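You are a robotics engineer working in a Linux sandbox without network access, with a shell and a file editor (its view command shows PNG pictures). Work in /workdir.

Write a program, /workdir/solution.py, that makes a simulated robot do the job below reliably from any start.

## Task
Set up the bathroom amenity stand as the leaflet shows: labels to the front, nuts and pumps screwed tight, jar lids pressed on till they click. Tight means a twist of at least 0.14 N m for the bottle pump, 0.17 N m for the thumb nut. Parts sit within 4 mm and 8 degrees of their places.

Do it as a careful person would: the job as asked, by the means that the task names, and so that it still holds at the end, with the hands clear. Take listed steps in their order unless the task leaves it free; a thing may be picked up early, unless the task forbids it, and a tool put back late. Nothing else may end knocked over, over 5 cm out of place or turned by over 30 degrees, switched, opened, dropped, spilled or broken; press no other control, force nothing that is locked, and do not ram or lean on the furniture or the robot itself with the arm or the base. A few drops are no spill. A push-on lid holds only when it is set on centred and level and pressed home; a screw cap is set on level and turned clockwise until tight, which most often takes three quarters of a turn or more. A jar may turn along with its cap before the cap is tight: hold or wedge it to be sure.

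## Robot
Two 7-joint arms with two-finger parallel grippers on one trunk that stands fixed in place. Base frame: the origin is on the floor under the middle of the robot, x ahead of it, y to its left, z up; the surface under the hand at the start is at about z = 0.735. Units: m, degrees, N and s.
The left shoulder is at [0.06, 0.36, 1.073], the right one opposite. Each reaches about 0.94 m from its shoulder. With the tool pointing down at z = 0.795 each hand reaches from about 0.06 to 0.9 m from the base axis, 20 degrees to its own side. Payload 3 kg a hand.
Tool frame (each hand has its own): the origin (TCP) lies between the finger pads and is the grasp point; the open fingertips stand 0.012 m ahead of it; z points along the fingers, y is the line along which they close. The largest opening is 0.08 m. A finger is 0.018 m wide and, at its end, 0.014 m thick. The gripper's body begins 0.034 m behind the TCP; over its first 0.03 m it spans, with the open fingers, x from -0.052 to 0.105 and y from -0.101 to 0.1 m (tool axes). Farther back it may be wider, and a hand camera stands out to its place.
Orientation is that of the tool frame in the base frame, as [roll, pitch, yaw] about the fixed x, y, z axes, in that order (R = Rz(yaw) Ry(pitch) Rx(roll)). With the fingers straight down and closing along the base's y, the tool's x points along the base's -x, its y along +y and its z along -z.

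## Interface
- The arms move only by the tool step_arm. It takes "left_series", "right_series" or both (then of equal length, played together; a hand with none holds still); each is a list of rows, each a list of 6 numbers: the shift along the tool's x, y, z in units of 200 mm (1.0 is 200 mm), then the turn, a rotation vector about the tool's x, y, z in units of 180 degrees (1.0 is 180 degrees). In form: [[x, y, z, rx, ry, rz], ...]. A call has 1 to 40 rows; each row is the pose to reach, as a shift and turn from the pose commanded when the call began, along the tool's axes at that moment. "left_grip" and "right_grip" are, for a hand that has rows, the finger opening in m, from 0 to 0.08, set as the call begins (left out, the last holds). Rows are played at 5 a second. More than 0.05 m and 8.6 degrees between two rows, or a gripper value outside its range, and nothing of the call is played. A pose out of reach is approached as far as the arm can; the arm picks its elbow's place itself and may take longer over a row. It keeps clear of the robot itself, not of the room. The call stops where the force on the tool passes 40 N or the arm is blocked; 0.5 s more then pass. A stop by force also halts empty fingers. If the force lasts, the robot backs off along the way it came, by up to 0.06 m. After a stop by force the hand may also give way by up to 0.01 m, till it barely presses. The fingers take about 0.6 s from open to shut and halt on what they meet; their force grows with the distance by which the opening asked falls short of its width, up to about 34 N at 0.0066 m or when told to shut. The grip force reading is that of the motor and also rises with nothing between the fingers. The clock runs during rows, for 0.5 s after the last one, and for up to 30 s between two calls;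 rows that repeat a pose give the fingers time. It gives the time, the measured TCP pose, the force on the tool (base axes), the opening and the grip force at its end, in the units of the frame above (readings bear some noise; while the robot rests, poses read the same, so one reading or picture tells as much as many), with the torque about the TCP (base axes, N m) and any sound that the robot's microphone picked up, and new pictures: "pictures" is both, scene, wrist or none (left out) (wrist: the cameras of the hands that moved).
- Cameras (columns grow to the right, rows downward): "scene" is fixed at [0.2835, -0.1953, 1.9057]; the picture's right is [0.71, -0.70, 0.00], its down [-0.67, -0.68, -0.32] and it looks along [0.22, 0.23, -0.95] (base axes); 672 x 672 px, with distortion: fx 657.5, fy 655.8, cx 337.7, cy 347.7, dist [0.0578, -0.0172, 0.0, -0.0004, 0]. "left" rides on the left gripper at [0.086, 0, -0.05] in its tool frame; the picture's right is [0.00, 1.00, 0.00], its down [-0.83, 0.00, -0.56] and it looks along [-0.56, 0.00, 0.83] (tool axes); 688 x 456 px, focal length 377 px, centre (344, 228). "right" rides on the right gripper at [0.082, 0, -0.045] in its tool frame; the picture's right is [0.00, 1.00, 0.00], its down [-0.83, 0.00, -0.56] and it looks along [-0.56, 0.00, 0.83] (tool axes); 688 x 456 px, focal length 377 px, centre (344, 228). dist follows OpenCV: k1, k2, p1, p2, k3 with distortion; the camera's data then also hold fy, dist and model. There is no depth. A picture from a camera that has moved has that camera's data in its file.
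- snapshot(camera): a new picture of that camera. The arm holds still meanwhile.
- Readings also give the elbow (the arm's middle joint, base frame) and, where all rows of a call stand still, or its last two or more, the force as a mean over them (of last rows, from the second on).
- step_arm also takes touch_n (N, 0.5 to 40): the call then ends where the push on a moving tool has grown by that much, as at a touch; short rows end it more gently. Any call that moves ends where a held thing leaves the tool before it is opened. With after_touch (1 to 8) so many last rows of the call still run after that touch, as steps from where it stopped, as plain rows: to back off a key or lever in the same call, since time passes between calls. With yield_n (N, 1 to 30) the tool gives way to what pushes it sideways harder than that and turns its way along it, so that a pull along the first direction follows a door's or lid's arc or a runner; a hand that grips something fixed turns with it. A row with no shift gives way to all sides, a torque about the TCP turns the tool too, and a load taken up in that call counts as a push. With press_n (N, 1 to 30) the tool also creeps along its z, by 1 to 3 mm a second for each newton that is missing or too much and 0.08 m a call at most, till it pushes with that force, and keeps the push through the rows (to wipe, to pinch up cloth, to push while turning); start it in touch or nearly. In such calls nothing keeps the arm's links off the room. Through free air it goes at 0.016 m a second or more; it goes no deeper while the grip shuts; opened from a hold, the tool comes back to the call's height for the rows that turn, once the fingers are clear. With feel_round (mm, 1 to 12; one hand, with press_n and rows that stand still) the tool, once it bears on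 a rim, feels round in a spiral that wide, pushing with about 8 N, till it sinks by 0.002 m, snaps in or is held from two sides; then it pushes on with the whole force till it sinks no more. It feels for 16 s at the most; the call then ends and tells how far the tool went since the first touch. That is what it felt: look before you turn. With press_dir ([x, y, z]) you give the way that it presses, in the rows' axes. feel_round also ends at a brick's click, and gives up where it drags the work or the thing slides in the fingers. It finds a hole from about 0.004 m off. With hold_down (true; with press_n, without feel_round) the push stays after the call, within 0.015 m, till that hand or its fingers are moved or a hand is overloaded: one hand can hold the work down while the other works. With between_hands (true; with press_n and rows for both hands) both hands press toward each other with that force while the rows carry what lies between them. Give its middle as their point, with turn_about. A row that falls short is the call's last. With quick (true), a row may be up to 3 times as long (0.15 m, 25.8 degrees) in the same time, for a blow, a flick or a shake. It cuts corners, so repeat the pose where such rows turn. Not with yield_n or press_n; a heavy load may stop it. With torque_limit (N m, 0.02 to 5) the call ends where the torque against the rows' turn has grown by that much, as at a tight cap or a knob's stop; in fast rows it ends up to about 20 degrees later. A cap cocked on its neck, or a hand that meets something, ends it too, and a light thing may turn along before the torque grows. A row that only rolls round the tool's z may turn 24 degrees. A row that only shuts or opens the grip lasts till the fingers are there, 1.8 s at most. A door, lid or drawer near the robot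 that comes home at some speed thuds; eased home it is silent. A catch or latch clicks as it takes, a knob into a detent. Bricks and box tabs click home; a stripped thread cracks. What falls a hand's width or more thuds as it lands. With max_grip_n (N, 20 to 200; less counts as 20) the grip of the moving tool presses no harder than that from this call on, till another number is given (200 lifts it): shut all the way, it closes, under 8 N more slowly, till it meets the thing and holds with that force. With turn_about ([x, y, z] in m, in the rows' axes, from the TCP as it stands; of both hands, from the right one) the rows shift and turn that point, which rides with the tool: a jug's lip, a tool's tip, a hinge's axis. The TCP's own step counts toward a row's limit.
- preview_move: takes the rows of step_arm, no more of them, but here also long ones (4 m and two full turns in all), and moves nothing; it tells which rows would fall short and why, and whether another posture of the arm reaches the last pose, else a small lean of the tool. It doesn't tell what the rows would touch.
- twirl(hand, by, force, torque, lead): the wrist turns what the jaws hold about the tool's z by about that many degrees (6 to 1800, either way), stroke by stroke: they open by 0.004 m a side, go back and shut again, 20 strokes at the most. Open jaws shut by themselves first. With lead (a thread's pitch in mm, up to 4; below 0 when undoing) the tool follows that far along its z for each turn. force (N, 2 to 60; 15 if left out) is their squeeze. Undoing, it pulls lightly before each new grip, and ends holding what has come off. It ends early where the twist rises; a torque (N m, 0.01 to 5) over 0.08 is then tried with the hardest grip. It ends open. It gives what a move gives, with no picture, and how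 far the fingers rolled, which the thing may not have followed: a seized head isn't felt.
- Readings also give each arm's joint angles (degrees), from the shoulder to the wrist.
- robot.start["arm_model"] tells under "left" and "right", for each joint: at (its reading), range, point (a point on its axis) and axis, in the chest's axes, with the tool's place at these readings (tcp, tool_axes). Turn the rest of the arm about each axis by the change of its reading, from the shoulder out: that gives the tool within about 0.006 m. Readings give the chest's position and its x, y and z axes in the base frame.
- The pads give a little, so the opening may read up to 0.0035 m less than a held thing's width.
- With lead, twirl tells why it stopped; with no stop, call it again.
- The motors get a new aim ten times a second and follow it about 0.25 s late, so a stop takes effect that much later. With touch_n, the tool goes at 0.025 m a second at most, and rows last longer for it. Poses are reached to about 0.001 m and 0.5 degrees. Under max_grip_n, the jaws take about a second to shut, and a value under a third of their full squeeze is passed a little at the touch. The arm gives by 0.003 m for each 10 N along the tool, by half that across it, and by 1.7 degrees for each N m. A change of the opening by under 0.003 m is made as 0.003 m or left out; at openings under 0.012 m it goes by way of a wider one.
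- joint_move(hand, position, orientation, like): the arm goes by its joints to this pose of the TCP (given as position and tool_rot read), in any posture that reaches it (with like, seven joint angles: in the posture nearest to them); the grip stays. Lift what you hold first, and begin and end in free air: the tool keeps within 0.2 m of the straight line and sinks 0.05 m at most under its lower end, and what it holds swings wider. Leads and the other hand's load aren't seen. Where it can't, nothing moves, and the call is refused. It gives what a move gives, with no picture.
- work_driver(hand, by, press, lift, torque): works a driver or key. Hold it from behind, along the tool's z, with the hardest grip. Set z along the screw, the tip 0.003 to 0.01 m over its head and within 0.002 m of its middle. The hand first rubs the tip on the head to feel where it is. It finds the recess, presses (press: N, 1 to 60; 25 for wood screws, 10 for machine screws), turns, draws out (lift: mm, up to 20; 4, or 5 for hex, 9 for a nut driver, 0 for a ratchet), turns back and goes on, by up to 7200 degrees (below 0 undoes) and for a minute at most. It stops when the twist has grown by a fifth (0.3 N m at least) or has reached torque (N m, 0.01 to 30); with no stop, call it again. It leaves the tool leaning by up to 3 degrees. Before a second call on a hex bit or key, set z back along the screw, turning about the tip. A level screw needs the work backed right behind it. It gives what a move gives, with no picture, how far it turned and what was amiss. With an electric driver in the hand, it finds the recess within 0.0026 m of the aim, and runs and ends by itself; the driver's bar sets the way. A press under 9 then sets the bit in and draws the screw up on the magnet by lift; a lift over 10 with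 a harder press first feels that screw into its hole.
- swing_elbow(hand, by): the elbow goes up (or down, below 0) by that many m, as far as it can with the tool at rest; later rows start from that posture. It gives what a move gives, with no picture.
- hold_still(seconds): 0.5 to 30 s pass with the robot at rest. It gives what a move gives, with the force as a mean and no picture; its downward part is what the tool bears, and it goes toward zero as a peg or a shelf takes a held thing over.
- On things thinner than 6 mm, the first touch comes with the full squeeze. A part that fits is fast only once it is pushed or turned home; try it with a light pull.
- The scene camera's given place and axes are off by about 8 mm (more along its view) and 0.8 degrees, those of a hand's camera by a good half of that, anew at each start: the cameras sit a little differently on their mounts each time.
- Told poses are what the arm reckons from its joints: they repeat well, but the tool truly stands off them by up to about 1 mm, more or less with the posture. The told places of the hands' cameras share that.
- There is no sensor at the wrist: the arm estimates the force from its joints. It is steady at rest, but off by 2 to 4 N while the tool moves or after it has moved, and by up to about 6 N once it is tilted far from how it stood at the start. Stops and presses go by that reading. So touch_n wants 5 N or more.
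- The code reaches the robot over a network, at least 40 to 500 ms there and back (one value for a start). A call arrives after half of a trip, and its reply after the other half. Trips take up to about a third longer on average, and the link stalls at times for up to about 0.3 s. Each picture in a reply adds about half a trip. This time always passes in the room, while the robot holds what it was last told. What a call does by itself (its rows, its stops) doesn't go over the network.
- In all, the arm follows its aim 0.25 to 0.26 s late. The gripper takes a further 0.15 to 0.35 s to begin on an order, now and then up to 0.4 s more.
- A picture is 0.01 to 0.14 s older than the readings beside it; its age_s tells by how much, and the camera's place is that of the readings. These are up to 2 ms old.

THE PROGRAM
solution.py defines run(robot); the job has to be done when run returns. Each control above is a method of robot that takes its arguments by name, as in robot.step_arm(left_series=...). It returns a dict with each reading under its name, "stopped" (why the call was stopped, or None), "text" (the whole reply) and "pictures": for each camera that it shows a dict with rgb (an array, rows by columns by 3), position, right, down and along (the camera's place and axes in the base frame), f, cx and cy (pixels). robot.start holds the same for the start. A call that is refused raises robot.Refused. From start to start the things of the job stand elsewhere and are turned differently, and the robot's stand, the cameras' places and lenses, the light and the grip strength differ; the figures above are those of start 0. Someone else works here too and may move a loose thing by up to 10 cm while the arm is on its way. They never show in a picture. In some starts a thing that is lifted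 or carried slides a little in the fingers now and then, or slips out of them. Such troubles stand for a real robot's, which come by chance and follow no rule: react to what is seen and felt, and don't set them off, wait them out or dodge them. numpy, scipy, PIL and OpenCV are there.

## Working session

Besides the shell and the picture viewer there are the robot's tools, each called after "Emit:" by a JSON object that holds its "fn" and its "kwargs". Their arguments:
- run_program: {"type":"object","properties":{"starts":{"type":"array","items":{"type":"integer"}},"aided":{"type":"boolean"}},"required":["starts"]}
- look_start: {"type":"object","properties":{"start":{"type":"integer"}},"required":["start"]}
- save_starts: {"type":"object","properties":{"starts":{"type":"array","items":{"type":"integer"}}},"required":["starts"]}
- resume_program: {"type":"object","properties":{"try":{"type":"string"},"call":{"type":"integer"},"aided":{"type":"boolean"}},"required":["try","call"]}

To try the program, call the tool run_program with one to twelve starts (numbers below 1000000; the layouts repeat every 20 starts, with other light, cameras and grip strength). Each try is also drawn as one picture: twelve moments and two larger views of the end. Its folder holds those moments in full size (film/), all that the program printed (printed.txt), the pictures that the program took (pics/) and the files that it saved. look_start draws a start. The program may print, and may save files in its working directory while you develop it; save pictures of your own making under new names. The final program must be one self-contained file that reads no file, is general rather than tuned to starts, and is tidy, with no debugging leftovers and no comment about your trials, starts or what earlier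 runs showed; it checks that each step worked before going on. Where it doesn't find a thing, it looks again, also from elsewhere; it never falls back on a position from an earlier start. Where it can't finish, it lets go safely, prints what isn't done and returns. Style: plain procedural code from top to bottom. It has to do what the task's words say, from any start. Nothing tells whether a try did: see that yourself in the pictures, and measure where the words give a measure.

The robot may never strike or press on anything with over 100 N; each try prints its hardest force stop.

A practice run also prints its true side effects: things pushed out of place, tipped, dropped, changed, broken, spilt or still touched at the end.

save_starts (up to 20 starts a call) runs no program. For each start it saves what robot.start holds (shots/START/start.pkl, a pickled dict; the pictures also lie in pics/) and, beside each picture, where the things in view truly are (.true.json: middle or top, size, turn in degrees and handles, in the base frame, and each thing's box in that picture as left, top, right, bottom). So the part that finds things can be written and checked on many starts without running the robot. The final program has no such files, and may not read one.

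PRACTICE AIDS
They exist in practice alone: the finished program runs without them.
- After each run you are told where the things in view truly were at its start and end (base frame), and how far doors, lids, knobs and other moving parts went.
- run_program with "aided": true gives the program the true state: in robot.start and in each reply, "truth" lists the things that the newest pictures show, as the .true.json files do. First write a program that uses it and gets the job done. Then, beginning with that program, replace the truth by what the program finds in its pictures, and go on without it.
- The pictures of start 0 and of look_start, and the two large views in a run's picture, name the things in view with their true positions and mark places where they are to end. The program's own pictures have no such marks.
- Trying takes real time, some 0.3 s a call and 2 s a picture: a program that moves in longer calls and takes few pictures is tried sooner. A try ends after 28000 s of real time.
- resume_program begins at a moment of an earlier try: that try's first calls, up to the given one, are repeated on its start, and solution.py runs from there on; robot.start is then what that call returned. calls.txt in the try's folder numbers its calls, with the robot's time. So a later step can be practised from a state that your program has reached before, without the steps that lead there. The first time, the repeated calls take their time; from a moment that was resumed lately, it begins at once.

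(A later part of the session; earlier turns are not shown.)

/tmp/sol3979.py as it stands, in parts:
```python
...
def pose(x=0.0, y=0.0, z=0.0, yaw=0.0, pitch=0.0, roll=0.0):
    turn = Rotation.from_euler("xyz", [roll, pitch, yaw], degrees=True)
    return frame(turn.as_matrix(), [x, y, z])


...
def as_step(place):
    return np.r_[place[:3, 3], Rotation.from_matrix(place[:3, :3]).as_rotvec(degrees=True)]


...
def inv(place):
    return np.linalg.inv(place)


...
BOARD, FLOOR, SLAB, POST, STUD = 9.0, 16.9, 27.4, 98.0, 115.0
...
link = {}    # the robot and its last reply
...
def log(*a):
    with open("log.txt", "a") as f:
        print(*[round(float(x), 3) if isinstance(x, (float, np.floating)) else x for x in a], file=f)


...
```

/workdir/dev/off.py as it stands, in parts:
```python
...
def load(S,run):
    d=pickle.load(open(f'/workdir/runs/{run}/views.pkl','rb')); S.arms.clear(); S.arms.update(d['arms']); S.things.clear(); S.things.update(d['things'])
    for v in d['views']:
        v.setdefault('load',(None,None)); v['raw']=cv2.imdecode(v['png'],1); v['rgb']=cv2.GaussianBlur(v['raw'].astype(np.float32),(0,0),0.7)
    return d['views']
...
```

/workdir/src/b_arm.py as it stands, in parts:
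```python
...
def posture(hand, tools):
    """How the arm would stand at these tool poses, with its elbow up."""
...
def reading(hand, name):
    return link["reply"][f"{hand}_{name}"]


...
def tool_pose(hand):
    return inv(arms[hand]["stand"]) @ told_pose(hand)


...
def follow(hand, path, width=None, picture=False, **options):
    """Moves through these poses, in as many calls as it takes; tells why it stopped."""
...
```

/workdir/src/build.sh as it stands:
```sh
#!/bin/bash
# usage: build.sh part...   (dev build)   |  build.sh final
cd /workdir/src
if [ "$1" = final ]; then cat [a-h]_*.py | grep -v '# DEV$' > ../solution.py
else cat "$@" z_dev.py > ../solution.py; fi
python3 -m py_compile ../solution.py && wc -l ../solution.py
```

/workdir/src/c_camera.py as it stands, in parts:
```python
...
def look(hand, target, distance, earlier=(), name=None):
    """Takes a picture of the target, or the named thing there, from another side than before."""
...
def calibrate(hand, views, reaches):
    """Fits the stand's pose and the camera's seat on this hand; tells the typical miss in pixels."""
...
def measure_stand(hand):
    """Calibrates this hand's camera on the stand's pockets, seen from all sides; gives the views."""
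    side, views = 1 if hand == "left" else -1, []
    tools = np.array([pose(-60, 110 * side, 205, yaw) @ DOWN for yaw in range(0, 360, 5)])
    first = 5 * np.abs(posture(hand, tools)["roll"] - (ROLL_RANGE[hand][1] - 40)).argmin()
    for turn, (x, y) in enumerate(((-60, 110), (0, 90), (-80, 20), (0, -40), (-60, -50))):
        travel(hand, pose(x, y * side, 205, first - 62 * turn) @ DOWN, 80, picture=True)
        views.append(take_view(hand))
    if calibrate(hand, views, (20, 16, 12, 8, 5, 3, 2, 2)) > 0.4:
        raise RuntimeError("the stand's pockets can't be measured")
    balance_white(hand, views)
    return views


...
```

```bash
cd /workdir/runs; cut -c1-200 010_start114/log.txt | grep -v "^  c" | sed -n '75,200p' | grep -v "^label\|^stock\|^offset\|^stand seen\|^before" | head -90
```

```text
===== locking bar 313.4
located locking bar 0.773 True 2 [-170.58   71.12   -0.15    0.01    0.     -0.11] views [41, 42]
plan locking bar right final 0.61 grip [ 0.   0.  13.7  0.   0.  90. ] 38 56 56 to [45. 42. 98.  0.  0.  0.]
TROUBLE locking bar the right hand didn't arrive: stopped in row 3 (right hand): the arm was blocked (forearm on something outside); the commanded pose is now the measured one
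located locking bar 0.754 True 2 [-170.43   71.35    0.01   -0.01   -0.     -0.05] views [43, 44]
plan locking bar left final 0.621 grip [  0.    0.   13.7  -0.   -0.  -90. ] 38 56 56 to [45. 42. 98.  0.  0.  0.]
in hand locking bar 0.496 0.496 [ 0.32 -0.48 -0.21  0.16  0.5  -0.24] view 46
lowered locking bar -0.466
located locking bar 0.546 False 3 [45.47 41.92 97.11  0.    0.   -0.19] views [47, 48, 49]
===== left thumb nut 381.6
located left thumb nut 0.99 True 2 [-44.84 392.19   8.84  -0.    -0.    11.54] views [50, 51]
plan left thumb nut left final 0.279 grip [ 0.   0.  14.5  0.   0.  30. ] 23 41 41 to [  45.   157.   112.4   -0.    -0.  -120. ]
in hand left thumb nut 0.792 0.792 [-0.06 -0.58  0.07 -0.11  0.37  0.01] view 53
lowered left thumb nut -0.073
start thread 128
located left thumb nut 0.866 True 2 [ 45.53 157.19 110.79  -0.     0.   112.62] views [54, 55]
stroke left thumb nut 241.7 4.166 [0.28, -0.12, -0.12]
stroke left thumb nut 242.7 3.492 [-0.14, -0.07, -0.15]
stroke left thumb nut 243.9 2.815 [0.06, 0.11, -0.11]
stroke left thumb nut 245.0 2.134 [0.07, -0.32, -0.2]
stroke left thumb nut 246.5 1.449 [0.04, -0.05, -0.14]
stroke left thumb nut 247.2 0.763 [0.2, -0.31, -0.08]
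stroke left thumb nut 237.3 0.103 [0.04, 0.04, -0.09]
stroke left thumb nut 236.8 -0.446 [-0.12, -0.22, -0.12]
stroke left thumb nut 74.8 -0.462 [-0.09, -0.3, 0.11]
stroke left thumb nut 2.7 -0.462 [0.02, -0.18, -0.04]
stroke left thumb nut 38.9 -0.468 [-0.22, -0.24, 0.02]
stroke left thumb nut 40.8 -0.473 [-0.01, 0.0, -0.15]
stroke left thumb nut 78.8 -0.481 [0.03, -0.27, -0.18]
located left thumb nut 0.996 True 2 [ 45.16 158.45 105.13   0.    -0.     9.71] views [57, 58]
===== right thumb nut 547.5
located right thumb nut 0.987 True 2 [-55.81 345.14   8.82   0.    -0.    12.09] views [59, 60]
plan right thumb nut left final 0.304 grip [   0.     0.    14.5   -0.    -0.  -120. ] 23 41 41 to [ 45.  -73.  112.4   0.    0.    0. ]
TROUBLE right thumb nut the left hand didn't arrive: stopped in row 4 (left hand): the held thing left the tool; the commanded pose is now the measured one
lost right thumb nut
located right thumb nut 0.969 True 2 [-59.08 347.08   8.84   0.    -0.    11.81] views [62, 63]
plan right thumb nut left final 0.323 grip [   0.     0.    14.5   -0.    -0.  -120. ] 23 41 41 to [ 45.  -73.  112.4   0.    0.   75. ]
in hand right thumb nut 0.844 0.844 [-0.02 -0.51  0.11 -0.    1.66 -0.02] view 65
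lowered right thumb nut -1.459
start thread 184
located right thumb nut 0.971 True 2 [  45.6   -71.28  110.24    0.     -0.   -108.09] views [66, 67]
stroke right thumb nut 256.3 3.61 [0.07, -0.33, -0.11]
stroke right thumb nut 256.7 2.897 [0.19, -0.24, -0.06]
stroke right thumb nut 256.2 2.186 [0.12, -0.1, -0.28]
stroke right thumb nut 256.4 1.473 [0.21, -0.13, -0.16]
stroke right thumb nut 257.0 0.759 [-0.1, -0.26, -0.04]
stroke right thumb nut 257.3 0.045 [-0.11, -0.2, -0.23]
stroke right thumb nut 257.2 -0.494 [0.03, 0.07, -0.18]
stroke right thumb nut 255.8 -0.5 [0.01, -0.18, -0.09]
stroke right thumb nut 255.4 -0.5 [-0.01, 0.12, 0.03]
stroke right thumb nut 255.7 -0.5 [0.09, -0.26, -0.03]
stroke right thumb nut 255.4 -0.5 [0.08, -0.35, -0.17]
stroke right thumb nut 255.5 -0.5 [-0.07, -0.15, 0.01]
located right thumb nut 0.976 True 2 [  44.05  -72.62  104.37   -0.     -0.   -163.5 ] views [69, 70]
===== shampoo pump 750.8
located shampoo pump 0.868 True 2 [143.91 384.9   89.78   0.    -0.     8.2 ] views [71, 72]
plan shampoo pump left final 0.935 grip [   0.     0.    17.5   -0.    -0.  -135. ] 30 48 48 to [ 45.  107.  116.5   0.    0.    0. ]
in hand shampoo pump 0.856 0.856 [-0.35 -0.15 -0.13  0.1  -0.55 -0.05] view 74
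base shampoo bottle 0.095 0.331 [ 1.6   1.37 -0.01]
lowered shampoo pump -5.153
start thread 80
located shampoo pump 0.702 True 2 [ 44.92 107.3  105.92  -0.01   0.   -84.58] views [75, 76]
stroke shampoo pump 170.4 -0.473 [-0.04, -0.22, -0.14]
stroke shampoo pump 170.7 -0.499 [-0.01, -0.4, -0.1]
stroke shampoo pump 171.0 -0.5 [0.0, -0.23, -0.07]
stroke shampoo pump 171.5 -0.5 [0.0, -0.05, 0.0]
stroke shampoo pump 171.7 -0.5 [0.08, 0.05, -0.2]
located shampoo pump 0.403 False 3 [ 44.16 127.55  33.99 -67.88 -70.17 -67.88] views [78, 79, 80]
TROUBLE shampoo pump the right hand didn't arrive: stopped in row 19 (right hand): the arm was blocked (forearm on something outside); the commanded pose is now the measured one
TROUBLE shampoo pump the right hand didn't arrive: None
TROUBLE shampoo pump the right hand didn't arrive: stopped in row 15 (right hand): the arm was blocked (forearm on something outside); the commanded pose is now the measured one
TROUBLE shampoo pump the right hand didn't arrive: stopped in row 4 (right hand): the arm was blocked (forearm on something outside); the commanded pose is now the measured one
TROUBLE shampoo pump the right hand didn't arrive: stopped in row 2 (right hand): the arm was blocked; the commanded pose is now the measured one
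TROUBLE shampoo pump the right hand didn't arrive: stopped in row 2 (right hand): the arm was blocked; the commanded pose is now the measured one
TROUBLE shampoo pump the right hand didn't arrive: stopped in row 2 (right hand): the arm was blocked; the commanded pose is now the measured one
TROUBLE shampoo pump the right hand didn't arrive: stopped in row 2 (right hand): the arm was blocked; the commanded pose is now the measured one
GAVE UP shampoo pump the shampoo pump can't be brought into its place
===== shower gel pump 987.6
TROUBLE shower gel pump the right hand didn't arrive: stopped in row 2 (right hand): the arm was blocked; the commanded pose is now the measured one
TROUBLE shower gel pump the right hand didn't arrive: stopped in row 2 (right hand): the arm was blocked (forearm on something outside); the commanded pose is now the measured one
TROUBLE shower gel pump the right hand didn't arrive: stopped in row 3 (right hand): the arm was blocked; the commanded pose is now the measured one
TROUBLE shower gel pump the right hand didn't arrive: stopped in row 2 (right hand): the arm was blocked; the commanded pose is now the measured one
TROUBLE shower gel pump the right hand didn't arrive: stopped in row 2 (right hand): the arm was blocked; the commanded pose is now the measured one
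TROUBLE shower gel pump the right hand didn't arrive: stopped in row 2 (right hand): the arm was blocked; the commanded pose is now the measured one
TROUBLE shower gel pump the right hand didn't arrive: stopped in row 2 (right hand): the arm was blocked; the commanded pose is now the measured one
located shower gel pump 0.734 True 2 [143.69 322.98  89.7   -0.    -0.     3.66] views [108, 109]
plan shower gel pump left final 0.951 grip [  0.    0.   17.5   0.    0.  -30. ] 30 48 48 to [ 45.   42.  116.5   0.    0.    0. ]
in hand shower gel pump 0.826 0.826 [-0.03 -0.12 -0.08  0.24  0.47 -0.01] view 111
base shower gel bottle 0.76 0.34 [-0.39 -0.32 -0.  ]
lowered shower gel pump -0.095
```

```bash
cd /workdir/runs; grep "^  c" 010_start114/log.txt | head -53 | sed 's/F \[[^]]*\] //; s/W [0-9.]* //' | cut -c1-170 | sed -n '1,53p'
```

```text
  c1 l t2.4 n9 w80  [ 429.8  359.2 1062. ] [-0.  0. -1.] q [-24, -34, 22, 150, 14, 62, -11] model 61 0  
  c2 r t4.2 n6 w80  [ 430.  -360.2 1063.5] [-0.  0. -1.] q [2, -31, -2, 150, -1, 61, 1] model 61 0  
  c3 l t6.6 n9 wNone  [ 449.8   49.8 1110.4] [-0.  0. -1.] q [-19, -17, 53, 124, 15, 68, 27] model 66 38  
  c4 l t10.2 n8 w80  [-59.2 110.1 205.2] [ 0.  0. -1.] q [-18, 19, 54, 124, -22, 46, 95] model 44 80  
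  c5 l t12.9 n10 w80  [  0.   90.7 205.3] [ 0.   -0.01 -1.  ] q [-20, 35, 58, 110, -36, 55, 39] model 48 16  
  c6 l t15.5 n10 w80  [-80.4  20.1 205. ] [-0. -0. -1.] q [-19, 40, 69, 113, -45, 59, -8] model 47 -36  
  c7 l t18.2 n10 w80  [  0.1 -40.5 204.6] [ 0.  0. -1.] q [-5, 58, 67, 87, -55, 73, -72] model 56 -99  
  c8 l t20.9 n10 w80  [-59.7 -50.1 204.7] [-0. -0. -1.] q [-10, 61, 76, 96, -62, 75, -124] model 52 -157  
  c9 l t25.9 n19 w0  [-19.1  53.2 179.4] [-0.  0. -1.] q [-15, 43, 60, 106, -45, 58, 9] model 47 -18  
  c10 l t28.9 n12 w0  [  0.6  90.2 129.8] [-0. -0. -1.] q [-11, 41, 48, 108, -40, 49, 58] model 41 33  
  c11 l t30.7 n6 wNone  [ 0.3 90.  59.4] [-0. -0. -1.] q [-7, 48, 42, 106, -46, 44, 61] model 34 33  
  c12 l t34.6 n28 wNone {'touch_n': 6} [-0.8 90.5 41.3] [ 0.  0. -1.] q [-5, 50, 40, 106, -47, 43, 62] model 32 33 stopped in row 17 (left hand): the force on the tool ch
  c13 l t36.2 n5 wNone  [  0.7  89.5 129.2] [ 0.  0. -1.] q [-10, 40, 47, 108, -39, 49, 58] model 40 33  
  c14 l t39.2 n12 w80  [-182.6  207.6  228.6] [-0.01 -0.   -1.  ] q [-23, -25, 58, 151, 30, 48, 51] model 42 73  
  c15 l t42.9 n15 w80  [-171.   492.2  228.6] [-0.  0. -1.] q [-19, -24, 10, 160, 6, 43, -74] model 43 -70  
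  c16 l t47.2 n18 w80  [108.7 367.1 227.8] [ 0.01  0.   -1.  ] q [-13, 23, 21, 106, -10, 53, 72] model 52 66  
  c17 l t51.7 n19 w80  [176.4 353.9 228.3] [-0. -0. -1.] q [-26, 42, 43, 85, -30, 65, -67] model 60 -83  
  c18 l t53.5 n6 w80  [191.9 351.9 227.5] [ 0. -0. -1.] q [-26, 46, 46, 80, -34, 68, -97] model 62 -114  
  c19 l t57.4 n16 w80  [ 15.4 432.  227.9] [-0. -0. -1.] q [-54, 12, 55, 127, -13, 47, -71] model 46 -80  
  c20 l t61.9 n19 w80  [241.2 150.2 243.9] [ 0.34 -0.   -0.94] q [-8, 57, 50, 66, -56, 58, -135] model 46 -154  
  c21 l t67.6 n25 wNone  [-79.4 375.6 329.4] [-0.06  0.04 -1.  ] q [-41, -21, 46, 135, 14, 65, -39] model 63 -26  
  c22 l t69.6 n7 wNone  [-154.9  430.3  328.2] [-0.    0.01 -1.  ] q [-42, -40, 39, 149, 26, 66, -21] model 61 0  
  c23 r t73.8 n18 w80  [ -81.6 -155.9  235.7] [-0. -0. -1.] q [31, -7, -14, 143, -2, 44, -123] model 44 125  
  c24 r t76.0 n8 w80  [ -59.6 -110.5  205.3] [ 0.01 -0.   -1.  ] q [34, 2, -12, 138, 0, 40, -168] model 40 168  
  c25 r t78.6 n10 w80  [  0.  -90.1 205.1] [-0.01  0.   -1.  ] q [36, 12, -14, 125, 4, 44, -109] model 44 107  
  c26 r t81.2 n10 w80  [-80.  -19.7 204.7] [ 0.01 -0.   -1.  ] q [46, 5, -13, 134, 2, 41, -35] model 41 34  
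  c27 r t83.9 n10 w80  [  0.   39.7 204.2] [-0.01 -0.   -1.  ] q [53, 22, -22, 112, 10, 49, 22] model 48 -29  
  c28 r t86.5 n10 w80  [-60.   50.2 205.1] [ 0.  0. -1.] q [68, 16, -32, 122, 12, 46, 87] model 45 -95  
  c29 r t90.2 n13 w0  [  0.4 -10.  129. ] [-0.  0. -1.] q [50, 27, -22, 117, 16, 39, 18] model 38 -28  
  c30 r t91.9 n6 wNone  [-0.1 -9.6 59.8] [-0. -0. -1.] q [47, 35, -18, 116, 19, 32, 15] model 30 -28  
  c31 r t96.0 n28 wNone {'touch_n': 6} [-0.3 -9.8 41.1] [-0. -0. -1.] q [46, 37, -17, 115, 20, 30, 15] model 28 -28 stopped in row 17 (right hand): the force on the tool 
  c32 r t97.6 n5 wNone  [ -0.1 -10.5 129.7] [ 0. -0. -1.] q [48, 26, -21, 117, 14, 39, 18] model 38 -28  
  c33 r t100.6 n12 w80  [-182.7 -207.2  226.8] [-0.  0. -1.] q [39, -27, -27, 162, -17, 44, 66] model 43 -53  
  c34 r t103.2 n10 w80  [-207.9 -449.2  227.4] [ 0.  0. -1.] q [27, -41, -58, 159, -43, 55, -15] model 43 47  
  c35 r t105.7 n9 w80  [  87.5 -492.5  227.4] [-0. -0. -1.] q [111, -41, -118, 101, -40, 63, -34] model 54 58  
  c36 r t109.4 n15 w80  [ 212.  -333.   227.8] [-0.  0. -1.] q [138, -62, -113, 72, -56, 80, -120] model 65 143  
  c37 r t114.7 n23 w80  [  87.4 -338.4  244.3] [-0.23  0.03 -0.97] q [131, -37, -125, 96, -28, 78, 22] model 72 -4  
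  c38 r t117.6 n12 w80  [  28.3 -339.6  244.1] [-0.06  0.33 -0.94] q [118, -18, -125, 118, 4, 57, 69] model 60 -61  
  c39 r t120.1 n9 w80  [188.6 -77.8 228.8] [ 0.  0. -1.] q [164, -55, -127, 70, -43, 75, 95] model 65 -77  
  c40 r t151.9 n6 w80  [117.2  31.1 173.6] [ 0.  0. -1.] q [164, -62, -115, 81, -57, 72, 93] model 56 -66  
  c41 r t155.6 n15 w80  [129.1 -42.7 172.7] [-0.  0. -1.] q [152, -68, -106, 86, -66, 77, -8] model 53 39  
  c42 r t158.6 n10 w56  [154.7   0.   93.9] [ 0. -0. -1.] q [163, -78, -111, 72, -72, 75, -39] model 52 67  
  c43 r t160.3 n4 wNone  [154.2   0.7  76.2] [-0. -0. -1.] q [163, -79, -112, 72, -72, 74, -39] model 51 67  
  c44 r t164.1 n16 wNone {'touch_n': 9} [154.3   0.3  34.9] [-0.01  0.   -1.  ] q [164, -84, -112, 70, -76, 72, -40] model 48 67  
  c45 r t166.0 n1 w0 {'max_grip_n': 200} [154.3   0.3  35.2] [-0.  0. -1.] q [164, -84, -112, 70, -76, 72, -40] model 48 67  
  c46 r t167.8 n5 wNone  [155.   -0.   64.7] [-0.  0. -1.] q [163, -81, -110, 72, -75, 74, -39] model 50 67  
  c47 r t172.6 n21 wNone  [-170.9   70.    41.1] [-0.  0. -1.] q [151, -71, -110, 128, -86, 63, 4] model 19 45  
  c48 r t175.8 n6 wNone  [-169.4   70.7   18.7] [-0.    0.01 -1.  ] q [153, -72, -112, 126, -88, 61, 5] model 16 46  
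  c49 r t177.9 n11 wNone {'touch_n': 7} [-169.    71.6   14.2] [ 0.01  0.01 -1.  ] q [153, -73, -113, 126, -89, 61, 5] model 15 45 stopped in row 8 (right hand): the forc
  c50 r t179.2 n1 w56  [-169.1   71.4   14.2] [ 0.01  0.02 -1.  ] q [153, -73, -113, 126, -89, 60, 6] model 15 46  
  c51 r t181.4 n8 wNone  [-169.7   71.5   74.3] [ 0.01  0.01 -1.  ] q [150, -68, -106, 129, -82, 64, 4] model 22 45  
  c52 r t185.7 n18 w80  [-217.5   71.1  152.9] [-0.  0. -1.] q [145, -53, -96, 137, -66, 60, 93] model 32 -50  
  c53 r t190.0 n17 wNone  [-180.  -123.7  328.3] [-0.  0. -1.] q [102, -69, -60, 144, -54, 90, 71] model 60 -25 stopped in row 13 (right hand): the arm was blocked (forea
```

```bash
cd /workdir/runs; cut -c1-170 010_start105/log.txt | grep -v "^  c" | grep -v "^label\|^offset\|^before" | sed -n '27,200p' | awk '/^TROUBLE/{if(p==$0)next}{p=$0;print}' | head -64
```

```text
located locking bar 0.88 True 2 [153.94   0.07  20.43  -0.01  -0.    -0.03] views [23, 24]
plan locking bar right relay 6.791 grip [ -1.81 -18.03  14.44 -23.27  10.18 121.89] 57.035 75.035 75.035 to [-170.     68.74    2.79    0.      0.     -0.03]
TROUBLE locking bar the fingers didn't find it
located locking bar 0.651 True 2 [172.91 -65.22  20.35  -0.     0.    21.48] views [26, 27]
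located locking bar 0.566 False 3 [172.88 -65.19  20.42   0.    -0.    21.51] views [28, 29, 30]
plan locking bar right relay 5.597 grip [ -1.37  17.03  16.25  -5.73 -13.41 -64.31] 49.439 67.439 67.439 to [-205.     68.74    0.67    0.      0.   -158.49]
TROUBLE locking bar the right hand didn't arrive: stopped in row 4 (right hand): the held thing left the tool; the commanded pose is now the measured one
lost locking bar
located locking bar 0.419 False 3 [125.97  70.44  27.48   0.57  24.42  17.67] views [32, 33, 34]
stock locking bar 0.417 [-52.5  177.97   8.97  -0.     0.    -0.31]
TROUBLE locking bar it isn't to be seen
TROUBLE locking bar the right hand didn't arrive: stopped in row 6 (right hand): the arm was blocked; the commanded pose is now the measured one
TROUBLE locking bar the right hand didn't arrive: stopped in row 7 (right hand): the arm was blocked; the commanded pose is now the measured one
TROUBLE locking bar the right hand didn't arrive: stopped in row 19 (right hand): the arm was blocked (forearm on something outside); the commanded pose is now the measur
TROUBLE locking bar the right hand didn't arrive: stopped in row 19 (right hand): the arm was blocked; the commanded pose is now the measured one
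TROUBLE locking bar the right hand didn't arrive: stopped in row 2 (right hand): the arm was blocked; the commanded pose is now the measured one
TROUBLE locking bar the left hand didn't arrive: None
TROUBLE locking bar the right hand didn't arrive: stopped in row 19 (right hand): the arm was blocked (forearm on something outside); the commanded pose is now the measur
GAVE UP locking bar the locking bar can't be brought into its place
===== shampoo bottle 729.9
located shampoo bottle 0.73 True 2 [ 23.4  459.24  21.8  -69.69  69.02  69.69] views [120, 121]
stock locking bar 0.46 [-88.96 409.78  83.76  21.08  -2.61  14.04]
plan shampoo bottle left relay 1.342 grip [   0.      0.     22.   -127.28    0.    127.28] 44.0 62.0 62.0 to [-165.69    6.56   21.99 -110.75   29.1   110.74]
in hand shampoo bottle 0.504 0.504 [-1.04 -0.19  0.23 -0.02 -0.51 -0.37] view 123
lowered shampoo bottle 0.938
located shampoo bottle 0.724 True 2 [-165.85    6.81   21.75 -110.63   29.26  110.62] views [124, 125]
stock locking bar 0.191 [-65.47 -71.16  58.73 -21.1   -5.2   -8.54]
plan shampoo bottle right final 5.564 grip [  0.   0.  95.   0. -34.   0.] 21.4 39.4 39.4 to [ 45.  107.   16.9   0.    0.    0. ]
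in hand shampoo bottle 0.686 0.686 [ 0.06 -0.4   0.27 -0.24 -0.28 -0.56] view 127
stand seen [-0.27 -0.12  0.25 -0.07 -0.02 -0.03] 34 0.3
lowered shampoo bottle 0.182
located shampoo bottle 0.966 True 5 [ 44.8  106.66  16.88   0.     0.01  -0.64] views [128, 129, 130, 131, 132]
stock shower gel pump 0.514 [ 55.9  419.9   85.63  58.81 -90.94  82.15]
stock locking bar 0.317 [-46.05 173.11  16.28  -0.     0.     2.97]
===== shower gel bottle 888.7
located shower gel bottle 0.9 True 2 [  26.71  374.83    8.74    0.01    0.   -171.92] views [133, 134]
stock locking bar 0.43 [-64.12 188.62  30.07   0.     0.    -0.75]
plan shower gel bottle left final 0.001 grip [   0.    0.   95.   -0.   -0. -120.] 21.4 39.4 39.4 to [45.  42.  16.9  0.   0.   0. ]
in hand shower gel bottle 0.813 0.813 [ 0.39  0.25  0.35 -0.44  0.13 -0.76] view 136
stand seen [-0.17 -0.12 -0.29 -0.06  0.02  0.03] 107 0.185
lowered shower gel bottle 0.283
located shower gel bottle 0.911 True 2 [44.81 42.34 16.19 -0.    0.    0.34] views [137, 138]
stock locking bar 0.228 [154.44  -0.58  18.78  -0.     0.     3.76]
===== body lotion bottle 953.2
located body lotion bottle 0.969 True 2 [ 29.85 307.94   8.72  -0.    -0.01  98.79] views [139, 140]
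stock locking bar 0.393 [148.12  -4.98  27.79   2.51  19.05   2.85]
plan body lotion bottle left final 0.0 grip [   0.    0.   95.   -0.   -0. -120.] 21.4 39.4 39.4 to [ 45.  -23.   16.9   0.    0.    0. ]
TROUBLE body lotion bottle the left hand didn't arrive: None
in hand body lotion bottle 0.978 0.978 [ 0.39  0.02  0.08 -0.05  0.41 -0.84] view 142
lowered body lotion bottle -0.409
located body lotion bottle 0.94 True 2 [-169.46   68.63   -0.1    -0.     -0.     -0.1 ] views [144, 145]
stock locking bar 0.316 [-53.57 -79.48  23.72  -3.85   7.37  -3.38]
plan body lotion bottle left final 0.057 grip [ 0.  0. 95.  0.  0.  0.] 21.4 39.4 39.4 to [ 45.  -23.   16.9   0.    0.    0. ]
TROUBLE body lotion bottle the left hand didn't arrive: None
in hand body lotion bottle 0.892 0.892 [ 0.51  0.23  0.35 -0.12  0.24  0.08] view 147
lowered body lotion bottle -0.172
located body lotion bottle 1.032 True 2 [-169.8    68.96   -0.15   -0.     -0.01 -119.72] views [149, 150]
stock locking bar 0.184 [  1.64 330.1    9.01   0.     0.   144.46]
plan body lotion bottle right final 0.0 grip [  0.   0.  95.   0.   0. 150.] 21.4 39.4 39.4 to [ 45.  -23.   16.9   0.    0.    0. ]
in hand body lotion bottle 0.863 0.863 [ 0.87  0.26  0.29  0.22  0.06 -0.38] view 152
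stand seen [-0.4   0.34 -0.06  0.02 -0.02 -0.12] 69 0.196
lowered body lotion bottle -0.193
located body lotion bottle 0.959 True 2 [ 44.94 -23.11  16.92   0.01   0.    -0.67] views [153, 154]
stock locking bar 0.309 [-51.11 174.09  39.49  -0.89  16.36  -0.25]
```

```bash
cd /workdir/runs; grep -n "lowered shower gel pump" 010_start114/log.txt; tail -32 010_start114/log.txt | sed 's/model.\{4,9\} //' | cut -c1-230 | head -26
```

```text
601:lowered shower gel pump -0.095
  c433 l t1101.0 n8 wNone  [ 43.9  41.5 123.3] [-0.   -0.01 -1.  ] W 40.0 F [-0.5, -0.3, -0.7] q [21, 40, 15, 93, -13, 48, -31] ['hardest press of base, trunk or arm so far: 57 N']
  c434 l t1102.4 n1 w0  [ 44.   41.8 123.3] [-0.   -0.01 -1.  ] W 29.1 F [0.2, -0.5, -0.3] q [21, 40, 15, 93, -13, 48, -31] ['hardest press of base, trunk or arm so far: 57 N']
  c435 l t1104.6 n8 wNone {'torque_limit': 0.38} [ 44.5  41.5 122.1] [ 0. -0. -1.] W 29.3 F [-0.2, 1.9, 3.0] q [-2, 51, 45, 91, -42, 56, -195] ['hardest press of base, trunk or arm so far: 57 N']
stroke shower gel pump 164.1 0.13 [-0.19, -0.31, 0.15]
  c436 l t1105.7 n1 w40  [ 43.7  41.1 121. ] [ 0. -0. -1.] W 40.3 F [0.8, 0.6, 0.1] q [-2, 51, 45, 91, -42, 56, -195] ['hardest press of base, trunk or arm so far: 57 N']
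  c437 l t1107.7 n7 wNone  [ 44.1  42.1 121.5] [ 0. -0. -1.] W 40.3 F [0.3, 0.8, 1.3] q [19, 41, 18, 94, -15, 48, -44] ['hardest press of base, trunk or arm so far: 57 N']
  c438 l t1109.1 n1 w0  [ 43.8  41.4 121.7] [ 0. -0. -1.] W 29.1 F [0.6, 0.4, 1.7] q [19, 41, 18, 94, -16, 48, -45] ['hardest press of base, trunk or arm so far: 57 N']
  c439 l t1110.5 n8 wNone {'torque_limit': 0.38} [ 44.   41.2 121.9] [-0. -0. -1.] W 29.4 F [-0.2, -1.4, 1.1] q [12, 43, 27, 93, -24, 50, -93] stopped in row 3 (left hand): the torque grew by the amount asked; the commanded pose i
stroke shower gel pump 47.6 -0.037 [0.09, -0.26, -0.22]
  c440 l t1111.7 n1 w40  [ 43.8  41.1 121.9] [-0. -0. -1.] W 40.4 F [-0.9, -2.2, 0.6] q [12, 43, 27, 93, -24, 50, -93] ['hardest press of base, trunk or arm so far: 57 N']
  c441 l t1112.9 n3 wNone  [ 43.3  41.  121.6] [ 0. -0. -1.] W 40.4 F [-0.1, -1.8, 1.0] q [19, 41, 18, 93, -16, 48, -49] ['hardest press of base, trunk or arm so far: 57 N']
  c442 l t1114.5 n1 w0  [ 44.3  41.5 121.6] [ 0. -0. -1.] W 28.8 F [-1.2, -1.5, 2.4] q [18, 41, 19, 93, -16, 48, -49] ['hardest press of base, trunk or arm so far: 57 N']
  c443 l t1115.5 n23 wNone {'torque_limit': 0.25} [ 44.4  41.5 121.4] [ 0. -0. -1.] W 29.1 F [-0.4, 0.5, -0.7] q [18, 41, 20, 93, -18, 48, -55] stopped in row 3 (left hand): the torque grew by the amount asked; the commanded pose 
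stroke shower gel pump 5.9 -0.052 [-0.05, -0.12, -0.14]
  c444 l t1116.7 n1 w40  [ 44.3  41.5 121.4] [ 0. -0. -1.] W 40.1 F [-1.1, 0.3, -0.4] q [18, 41, 20, 93, -18, 48, -55] ['hardest press of base, trunk or arm so far: 57 N']
  c445 l t1117.4 n1 wNone  [ 44.4  41.7 121.2] [ 0. -0. -1.] W 40.1 F [-1.6, -2.7, 1.3] q [18, 41, 19, 93, -16, 48, -50] ['hardest press of base, trunk or arm so far: 57 N']
  c446 l t1119.0 n1 w0  [ 44.4  41.5 121.3] [ 0. -0. -1.] W 28.9 F [-1.3, -2.8, 0.8] q [18, 41, 19, 93, -16, 48, -50] ['hardest press of base, trunk or arm so far: 57 N']
  c447 l t1120.1 n23 wNone {'torque_limit': 0.25} [ 44.6  41.5 121.4] [ 0. -0. -1.] W 29.4 F [-0.3, -1.3, 0.1] q [17, 42, 20, 93, -18, 48, -59] stopped in row 3 (left hand): the torque grew by the amount asked; the commanded pose 
stroke shower gel pump 8.9 -0.074 [0.07, -0.08, -0.23]
  c448 l t1121.1 n1 w40  [ 44.5  41.5 121.3] [ 0. -0. -1.] W 40.3 F [-0.3, -1.1, 0.0] q [17, 42, 20, 93, -18, 48, -59] ['hardest press of base, trunk or arm so far: 57 N']
  c449 l t1123.3 n8 wNone  [ 44.7  42.  173.1] [ 0.01  0.   -1.  ] W 40.4 F [-1.4, 0.4, -22.4] q [16, 36, 22, 94, -17, 52, -60] ['hardest press of base, trunk or arm so far: 57 N']
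  c450 l t1127.3 n17 w80  [ -0.9  57.5 274.2] [-0.    0.03 -1.  ] W 80.0 F [0.5, -2.6, -24.9] q [24, 21, 13, 100, -7, 61, 20] ['hardest press of base, trunk or arm so far: 57 N']
  c451 l t1133.8 n19 w80  [ 87.   43.  273.7] [ 0.   -0.06 -1.  ] W 80.0 F [-0.8, -0.7, -24.5] q [8, 38, 33, 80, -18, 66, -123] ['hardest press of base, trunk or arm so far: 57 N']
  c452 l t1135.4 n5 w80  [ 92.7  41.9 272.9] [-0.01 -0.   -1.  ] W 80.0 F [-1.0, 0.0, -22.0] q [9, 41, 34, 74, -22, 72, -137] ['hardest press of base, trunk or arm so far: 57 N']
located shower gel pump 0.247 False 3 [ -61.57   77.4    98.86   12.96   21.88 -117.63] views [115, 116, 117]
  c453 l t1139.9 n9 w80  [-42.3 290.2 235.3] [ 0.01  0.   -1.  ] W 80.0 F [-0.8, -0.8, -22.0] q [-16, 0, 32, 135, 0, 44, -143] ['hardest press of base, trunk or arm so far: 57 N']
```

```bash
cd /workdir/runs; grep leaflet 010_*/log.txt; grep -B1 "TROUBLE body lotion bottle" 010_start105/log.txt | cut -c1-520 | head -2;  cut -c1-170 010_start105/log.txt | grep -v "^  c" | grep -v "^label\|^offset\|^before\|^stock" | awk '/^TROUBLE/{if(p==$0)next}{p=$0;print}' | sed -n '/===== left thumb/,$p' | head -50
```

```text
010_start100/log.txt:leaflet 0.371 [252.   -65.     0.     2.09  29.95  -7.82]
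010_start105/log.txt:leaflet 0.3 None
010_start114/log.txt:leaflet 0.308 [232.    10.     0.     1.57  29.97  -5.86]
  c282 l t981.4 n25 wNone  [ 43.   33.7 270.5] [-0.01 -0.   -1.  ] W 21.3 F [-0.6, 1.6, -1.1] q [164, -70, -92, 83, -69, 90, -37] model 64 -68  ['left hand out of reach, approached as far as the arm can: row 16 (row 16: joint 1 at its end (1 is at the shoulder); short by 0.007 m and 2.0 degrees)', 'hardest press of base, trunk or arm so far: 64 N']
TROUBLE body lotion bottle the left hand didn't arrive: None
===== left thumb nut 1528.0
located left thumb nut 0.919 True 2 [-42.21 396.65   7.6    0.19  -0.99   0.56] views [235, 236]
plan left thumb nut left final 1.224 grip [ 0.   0.  14.5  0.   0.  15. ] 23 41 41 to [  45.   157.   112.4   -0.    -0.  -120. ]
in hand left thumb nut 0.821 0.821 [0.12 0.11 0.24 0.02 0.69 0.01] view 238
stand seen [-0.46  0.06 -0.3  -0.08  0.01  0.09] 86 0.104
lowered left thumb nut -1.399
start thread 112
located left thumb nut 0.897 True 2 [ 44.54 157.15 109.82  -0.    -0.   128.07] views [239, 240]
stroke left thumb nut 247.9 3.231 [-0.23, -0.21, 0.17]
stroke left thumb nut 251.0 2.534 [-0.15, -0.02, -0.02]
stroke left thumb nut 251.9 1.834 [0.02, -0.12, 0.01]
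stroke left thumb nut 251.9 1.134 [-0.25, -0.31, -0.12]
stroke left thumb nut 252.9 0.432 [-0.2, -0.23, 0.03]
stroke left thumb nut 253.1 -0.271 [-0.23, -0.17, 0.05]
stroke left thumb nut 253.8 -0.495 [-0.26, -0.37, -0.04]
stroke left thumb nut 252.7 -0.5 [-0.13, -0.09, 0.08]
stroke left thumb nut 32.4 -0.5 [-0.06, -0.29, -0.03]
stroke left thumb nut 33.2 -0.5 [-0.2, -0.13, 0.09]
stroke left thumb nut 30.7 -0.5 [-0.04, -0.01, 0.11]
stroke left thumb nut 251.0 -0.5 [-0.33, -0.34, 0.17]
located left thumb nut 0.958 True 2 [ 44.69 157.13 104.59   0.    -0.    49.21] views [242, 243]
===== right thumb nut 1714.9
located right thumb nut 0.924 True 2 [-56.35 344.63   8.82  -0.    -0.    18.7 ] views [244, 245]
plan right thumb nut left final 0.298 grip [   0.     0.    14.5   -0.    -0.  -120. ] 23 41 41 to [ 45.  -73.  112.4   0.    0.   45. ]
TROUBLE right thumb nut the left hand didn't arrive: None
in hand right thumb nut 0.775 0.775 [-0.07 -0.29  0.41 -0.05  0.64  0.01] view 247
lowered right thumb nut 0.019
located right thumb nut 0.881 True 2 [-169.04   29.25   -0.21   -0.      0.    121.64] views [249, 250]
plan right thumb nut left final 0.334 grip [   0.     0.    14.5   -0.    -0.  -120. ] 23 41 33 to [ 45.  -73.  112.4   0.    0.  -60. ]
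TROUBLE right thumb nut the left hand didn't arrive: None
in hand right thumb nut 0.811 0.811 [-0.73 -0.52 -0.45 -0.01 -0.11  0.03] view 252
lowered right thumb nut -0.32
located right thumb nut 0.872 True 2 [-170.26   29.22   -0.31   -0.      0.    126.29] views [254, 255]
plan right thumb nut left final 0.383 grip [  0.    0.   14.5   0.    0.  150. ] 23 41 41 to [  45.   -73.   112.4   -0.    -0.  -120. ]
TROUBLE right thumb nut the left hand didn't arrive: None
in hand right thumb nut 0.944 0.944 [-0.73  0.28  0.1  -0.08  1.45  0.02] view 257
lowered right thumb nut -0.357
located right thumb nut 0.857 True 2 [-170.03   28.77    0.03   -0.     -0.    119.17] views [259, 260]
plan right thumb nut right final 0.354 grip [   0.     0.    14.5   -0.    -0.  -120. ] 23 41 41 to [ 45.  -73.  112.4   0.    0.   75. ]
in hand right thumb nut 0.897 0.897 [-0.02 -0.37  0.04  0.17  0.13 -0.02] view 262
stand seen [ 0.32 -0.13  0.16 -0.03  0.   -0.02] 60 0.186
lowered right thumb nut -0.669
start thread 32
located right thumb nut 0.897 True 2 [ 44.74 -72.67 112.08  -0.    -0.    44.91] views [263, 264]
stroke right thumb nut 247.6 5.371 [0.35, 0.18, 0.0]
stroke right thumb nut 248.5 4.681 [0.4, 0.31, 0.05]
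stroke right thumb nut 244.5 4.002 [0.08, 0.52, -0.08]
stroke right thumb nut 230.0 3.363 [0.08, 0.28, -0.28]
stroke right thumb nut 211.6 2.775 [0.09, 0.22, -0.11]
stroke right thumb nut 193.6 2.237 [0.15, 0.13, -0.19]
```

```bash
cd /workdir/src; python3 - <<'EOF'
p='c_camera.py'; s=open(p).read()
a=s.index('    side, views = 1 if hand == "left" else -1, []\n    tools = np.array([pose(-60'); b=s.index('    if calibrate(hand, views, (20')
s=s[:a]+'''    side, views = 1 if hand == "left" else -1, []
    for x, y in ((0, 110), (0, 10), (-20, 120), (20, 60), (0, -30)):
        views.append(look(hand, np.array([x, y * side, SLAB]), 260, views))
'''+s[b:]
open(p,'w').write(s)
EOF
cat > y_exp.py <<'EOF'
_go = go
import os
MODE = int(os.getcwd().split("start")[-1]) // 20 % 2

def go(hand, goal, width=None, picture=False):
    _go(hand, goal, width, picture)
    pics = link["reply"]["pictures"]
    q = reading(hand, "joint angles"); t = link["reply"]["time_s"]; e = reading(hand, "elbow"); p = tool_pose(hand)
    if abs(q[2]) > 10:
        try:
            if MODE == 0:
                link["reply"] = link["robot"].swing_elbow(hand=hand, by=0.3)
            else:
                s = 1 if hand == "left" else -1
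                link["reply"] = link["robot"].joint_move(hand=hand, position=reading(hand, "position"), orientation=reading(hand, "tool_rot"), like=[q[0] + q[2] * np.cos(np.radians(q[1])), q[1], 0, q[3], 0, q[5], s * float(posture(hand, p)["roll"])])
            r = link["reply"]
            log("ELBOW", MODE, hand[0], np.round(q), "->", np.round(reading(hand, "joint angles")), "model", round(float(posture(hand, p)["roll"])), "dz", reading(hand, "elbow")[2] - e[2], "dt", r["time_s"] - t, as_step(inv(p) @ tool_pose(hand)).round(1), r["stopped"] or "", [l for l in r["text"].split("\n") if not l.startswith(("left_", "right_", "chest", "time", "stops so", "stopped")) and "joints allow" not in l] or "")
        except link["robot"].Refused as x:
            log("REFUSED", np.round(q), x)
        if picture:
            follow(hand, [goal] * 2, picture=True)


def persist(step, name):
    pass
EOF
./build.sh [a-h]_*.py y_exp.py; python3 - <<'EOF'
import pickle
d=pickle.load(open('/workdir/shots/0/start.pkl','rb')); print(d['arm_model']['left']['range'],d['arm_model']['right']['range'])
EOF
```

```text
1871 ../solution.py
[[-164.0, 164.0], [-99.0, 99.0], [-164.0, 164.0], [6.0, 174.0], [-164.0, 164.0], [-33.0, 179.0], [-209.0, 119.0]] [[-164.0, 164.0], [-99.0, 99.0], [-164.0, 164.0], [6.0, 174.0], [-164.0, 164.0], [-33.0, 179.0], [-209.0, 119.0]]
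```

Emit:
{"fn": "run_program", "kwargs": {"starts": [121,101,134,114]}}

```text
start 121: the program ran to its end; ended at 200 s after 76 calls; force stops 0; side effects: none; picture: runs/011_start121/film.png
truly, at the start (base frame, m): tooth mug middle [0.804, -0.436, 0.783], turned -109.0 degrees; tooth mug middle [0.847, -0.526, 0.783], turned 139.0 degrees; cotton bud jar middle [0.722, -0.425, 0.77], turned -90.0 degrees; cotton pad jar middle [0.722, -0.503, 0.77], turned -90.0 degrees; soap dish middle [0.577, 0.09, 0.756], turned -106.0 degrees; small sign middle [0.72, -0.575, 0.781], turned 0.0 degrees; shampoo bottle middle [0.733, 0.25, 0.795], turned 140.0 degrees; shower gel bottle middle [0.732, 0.146, 0.795], turned -90.0 degrees; body lotion bottle middle [0.732, 0.072, 0.795], turned -90.0 degrees; locking bar middle [0.84, -0.17, 0.76], turned -90.0 degrees; soap bar middle [0.605, -0.569, 0.757], turned -12.0 degrees; bottle pump middle [0.825, 0.215, 0.807], turned -90.0 degrees; bottle pump middle [0.825, 0.153, 0.807], turned -90.0 degrees; bottle pump middle [0.825, 0.091, 0.807], turned -90.0 degrees; thumb nut middle [0.637, 0.248, 0.752], turned 50.0 degrees; thumb nut middle [0.63, 0.175, 0.752], turned -90.0 degrees
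truly, at the end (base frame, m): tooth mug middle [0.804, -0.436, 0.783], turned -109.0 degrees; tooth mug middle [0.847, -0.526, 0.783], turned 139.0 degrees; cotton bud jar middle [0.722, -0.425, 0.77], turned -90.0 degrees; cotton pad jar middle [0.722, -0.503, 0.77], turned -90.0 degrees; soap dish middle [0.577, 0.09, 0.756], turned -106.0 degrees; small sign middle [0.72, -0.575, 0.781], turned 0.0 degrees; shampoo bottle middle [0.733, 0.25, 0.795], turned 139.0 degrees; shower gel bottle middle [0.732, 0.146, 0.795], turned -90.0 degrees; body lotion bottle middle [0.732, 0.072, 0.795], turned -90.0 degrees; locking bar middle [0.84, -0.17, 0.76], turned -90.0 degrees; soap bar middle [0.605, -0.569, 0.757], turned -12.0 degrees; bottle pump middle [0.825, 0.215, 0.807], turned -90.0 degrees; bottle pump middle [0.825, 0.153, 0.807], turned -90.0 degrees; bottle pump middle [0.825, 0.091, 0.807], turned -90.0 degrees; thumb nut middle [0.637, 0.248, 0.752], turned 50.0 degrees; thumb nut middle [0.63, 0.175, 0.752], turned -90.0 degrees
Not done: shampoo bottle, shower gel bottle, body lotion bottle, locking bar, left thumb nut, right thumb nut, shampoo pump, shower gel pump, body lotion pump, sign, blue jar, pink jar, blue jar's lid, pink jar's lid, right mug, left mug, soap dish, soap

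start 101: the program ran to its end; ended at 211 s after 65 calls; force stops 0; side effects: none; picture: runs/011_start101/film.png
truly, at the start (base frame, m): tooth mug middle [0.804, -0.436, 0.783], turned -109.0 degrees; tooth mug middle [0.847, -0.526, 0.783], turned 139.0 degrees; cotton bud jar middle [0.722, -0.425, 0.77], turned -90.0 degrees; cotton pad jar middle [0.722, -0.503, 0.77], turned -90.0 degrees; soap dish middle [0.577, 0.09, 0.756], turned -106.0 degrees; small sign middle [0.72, -0.575, 0.781], turned 0.0 degrees; shampoo bottle middle [0.733, 0.25, 0.795], turned 140.0 degrees; shower gel bottle middle [0.732, 0.146, 0.795], turned -90.0 degrees; body lotion bottle middle [0.732, 0.072, 0.795], turned -90.0 degrees; locking bar middle [0.84, -0.17, 0.76], turned -90.0 degrees; soap bar middle [0.605, -0.569, 0.757], turned -12.0 degrees; bottle pump middle [0.825, 0.215, 0.807], turned -90.0 degrees; bottle pump middle [0.825, 0.153, 0.807], turned -90.0 degrees; bottle pump middle [0.825, 0.091, 0.807], turned -90.0 degrees; thumb nut middle [0.637, 0.248, 0.752], turned 50.0 degrees; thumb nut middle [0.63, 0.175, 0.752], turned -90.0 degrees
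truly, at the end (base frame, m): tooth mug middle [0.804, -0.436, 0.783], turned -109.0 degrees; tooth mug middle [0.847, -0.526, 0.783], turned 139.0 degrees; cotton bud jar middle [0.722, -0.425, 0.77], turned -90.0 degrees; cotton pad jar middle [0.722, -0.503, 0.77], turned -90.0 degrees; soap dish middle [0.577, 0.09, 0.756], turned -106.0 degrees; small sign middle [0.72, -0.575, 0.781], turned 0.0 degrees; shampoo bottle middle [0.733, 0.25, 0.795], turned 139.0 degrees; shower gel bottle middle [0.732, 0.146, 0.795], turned -90.0 degrees; body lotion bottle middle [0.732, 0.072, 0.795], turned -90.0 degrees; locking bar middle [0.84, -0.17, 0.76], turned -90.0 degrees; soap bar middle [0.605, -0.569, 0.757], turned -12.0 degrees; bottle pump middle [0.825, 0.215, 0.807], turned -90.0 degrees; bottle pump middle [0.825, 0.153, 0.807], turned -90.0 degrees; bottle pump middle [0.825, 0.091, 0.807], turned -90.0 degrees; thumb nut middle [0.637, 0.248, 0.752], turned 50.0 degrees; thumb nut middle [0.63, 0.175, 0.752], turned -90.0 degrees
Not done: shampoo bottle, shower gel bottle, body lotion bottle, locking bar, left thumb nut, right thumb nut, shampoo pump, shower gel pump, body lotion pump, sign, blue jar, pink jar, blue jar's lid, pink jar's lid, right mug, left mug, soap dish, soap

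start 134: the program ran to its end; ended at 209 s after 79 calls; force stops 0; side effects: none; picture: runs/011_start134/film.png
truly, at the start (base frame, m): tooth mug middle [0.697, -0.307, 0.783], turned -87.0 degrees; tooth mug middle [0.746, -0.416, 0.783], turned 173.0 degrees; cotton bud jar middle [0.622, -0.325, 0.77], turned -90.0 degrees; cotton pad jar middle [0.622, -0.403, 0.77], turned -90.0 degrees; soap dish middle [0.538, 0.176, 0.756], turned 81.0 degrees; small sign middle [0.62, -0.475, 0.781], turned 0.0 degrees; shampoo bottle middle [0.636, 0.347, 0.795], turned -53.0 degrees; shower gel bottle middle [0.661, 0.242, 0.795], turned -60.0 degrees; body lotion bottle middle [0.632, 0.172, 0.795], turned -90.0 degrees; locking bar middle [0.74, -0.07, 0.76], turned -90.0 degrees; soap bar middle [0.517, -0.496, 0.757], turned -55.0 degrees; bottle pump middle [0.725, 0.315, 0.807], turned -90.0 degrees; bottle pump middle [0.725, 0.253, 0.807], turned -90.0 degrees; bottle pump middle [0.725, 0.191, 0.807], turned -90.0 degrees; thumb nut middle [0.541, 0.322, 0.752], turned 110.0 degrees; thumb nut middle [0.53, 0.275, 0.752], turned -90.0 degrees
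truly, at the end (base frame, m): tooth mug middle [0.697, -0.307, 0.783], turned -87.0 degrees; tooth mug middle [0.746, -0.416, 0.783], turned 173.0 degrees; cotton bud jar middle [0.622, -0.325, 0.77], turned -90.0 degrees; cotton pad jar middle [0.622, -0.403, 0.77], turned -90.0 degrees; soap dish middle [0.538, 0.176, 0.756], turned 81.0 degrees; small sign middle [0.62, -0.475, 0.781], turned 0.0 degrees; shampoo bottle middle [0.636, 0.347, 0.795], turned -53.0 degrees; shower gel bottle middle [0.661, 0.242, 0.795], turned -60.0 degrees; body lotion bottle middle [0.632, 0.172, 0.795], turned -90.0 degrees; locking bar middle [0.74, -0.07, 0.76], turned -90.0 degrees; soap bar middle [0.517, -0.496, 0.757], turned -55.0 degrees; bottle pump middle [0.725, 0.315, 0.807], turned -90.0 degrees; bottle pump middle [0.725, 0.253, 0.807], turned -90.0 degrees; bottle pump middle [0.725, 0.191, 0.807], turned -90.0 degrees; thumb nut middle [0.541, 0.322, 0.752], turned 110.0 degrees; thumb nut middle [0.53, 0.275, 0.752], turned -90.0 degrees
Not done: shampoo bottle, shower gel bottle, body lotion bottle, locking bar, left thumb nut, right thumb nut, shampoo pump, shower gel pump, body lotion pump, sign, blue jar, pink jar, blue jar's lid, pink jar's lid, right mug, left mug, soap dish, soap

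start 114: the program ran to its end; ended at 192 s after 69 calls; force stops 0; side effects: none; picture: runs/011_start114/film.png
truly, at the start (base frame, m): tooth mug middle [0.697, -0.307, 0.783], turned -87.0 degrees; tooth mug middle [0.746, -0.416, 0.783], turned 173.0 degrees; cotton bud jar middle [0.622, -0.325, 0.77], turned -90.0 degrees; cotton pad jar middle [0.622, -0.403, 0.77], turned -90.0 degrees; soap dish middle [0.538, 0.176, 0.756], turned 81.0 degrees; small sign middle [0.62, -0.475, 0.781], turned 0.0 degrees; shampoo bottle middle [0.636, 0.347, 0.795], turned -53.0 degrees; shower gel bottle middle [0.661, 0.242, 0.795], turned -60.0 degrees; body lotion bottle middle [0.632, 0.172, 0.795], turned -90.0 degrees; locking bar middle [0.74, -0.07, 0.76], turned -90.0 degrees; soap bar middle [0.517, -0.496, 0.757], turned -55.0 degrees; bottle pump middle [0.725, 0.315, 0.807], turned -90.0 degrees; bottle pump middle [0.725, 0.253, 0.807], turned -90.0 degrees; bottle pump middle [0.725, 0.191, 0.807], turned -90.0 degrees; thumb nut middle [0.541, 0.322, 0.752], turned 110.0 degrees; thumb nut middle [0.53, 0.275, 0.752], turned -90.0 degrees
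truly, at the end (base frame, m): tooth mug middle [0.697, -0.307, 0.783], turned -87.0 degrees; tooth mug middle [0.746, -0.416, 0.783], turned 173.0 degrees; cotton bud jar middle [0.622, -0.325, 0.77], turned -90.0 degrees; cotton pad jar middle [0.622, -0.403, 0.77], turned -90.0 degrees; soap dish middle [0.538, 0.176, 0.756], turned 81.0 degrees; small sign middle [0.62, -0.475, 0.781], turned 0.0 degrees; shampoo bottle middle [0.636, 0.347, 0.795], turned -53.0 degrees; shower gel bottle middle [0.661, 0.242, 0.795], turned -60.0 degrees; body lotion bottle middle [0.632, 0.172, 0.795], turned -90.0 degrees; locking bar middle [0.74, -0.07, 0.76], turned -90.0 degrees; soap bar middle [0.517, -0.496, 0.757], turned -55.0 degrees; bottle pump middle [0.725, 0.315, 0.807], turned -90.0 degrees; bottle pump middle [0.725, 0.253, 0.807], turned -90.0 degrees; bottle pump middle [0.725, 0.191, 0.807], turned -90.0 degrees; thumb nut middle [0.541, 0.322, 0.752], turned 110.0 degrees; thumb nut middle [0.53, 0.275, 0.752], turned -90.0 degrees
Not done: shampoo bottle, shower gel bottle, body lotion bottle, locking bar, left thumb nut, right thumb nut, shampoo pump, shower gel pump, body lotion pump, sign, blue jar, pink jar, blue jar's lid, pink jar's lid, right mug, left mug, soap dish, soap
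```

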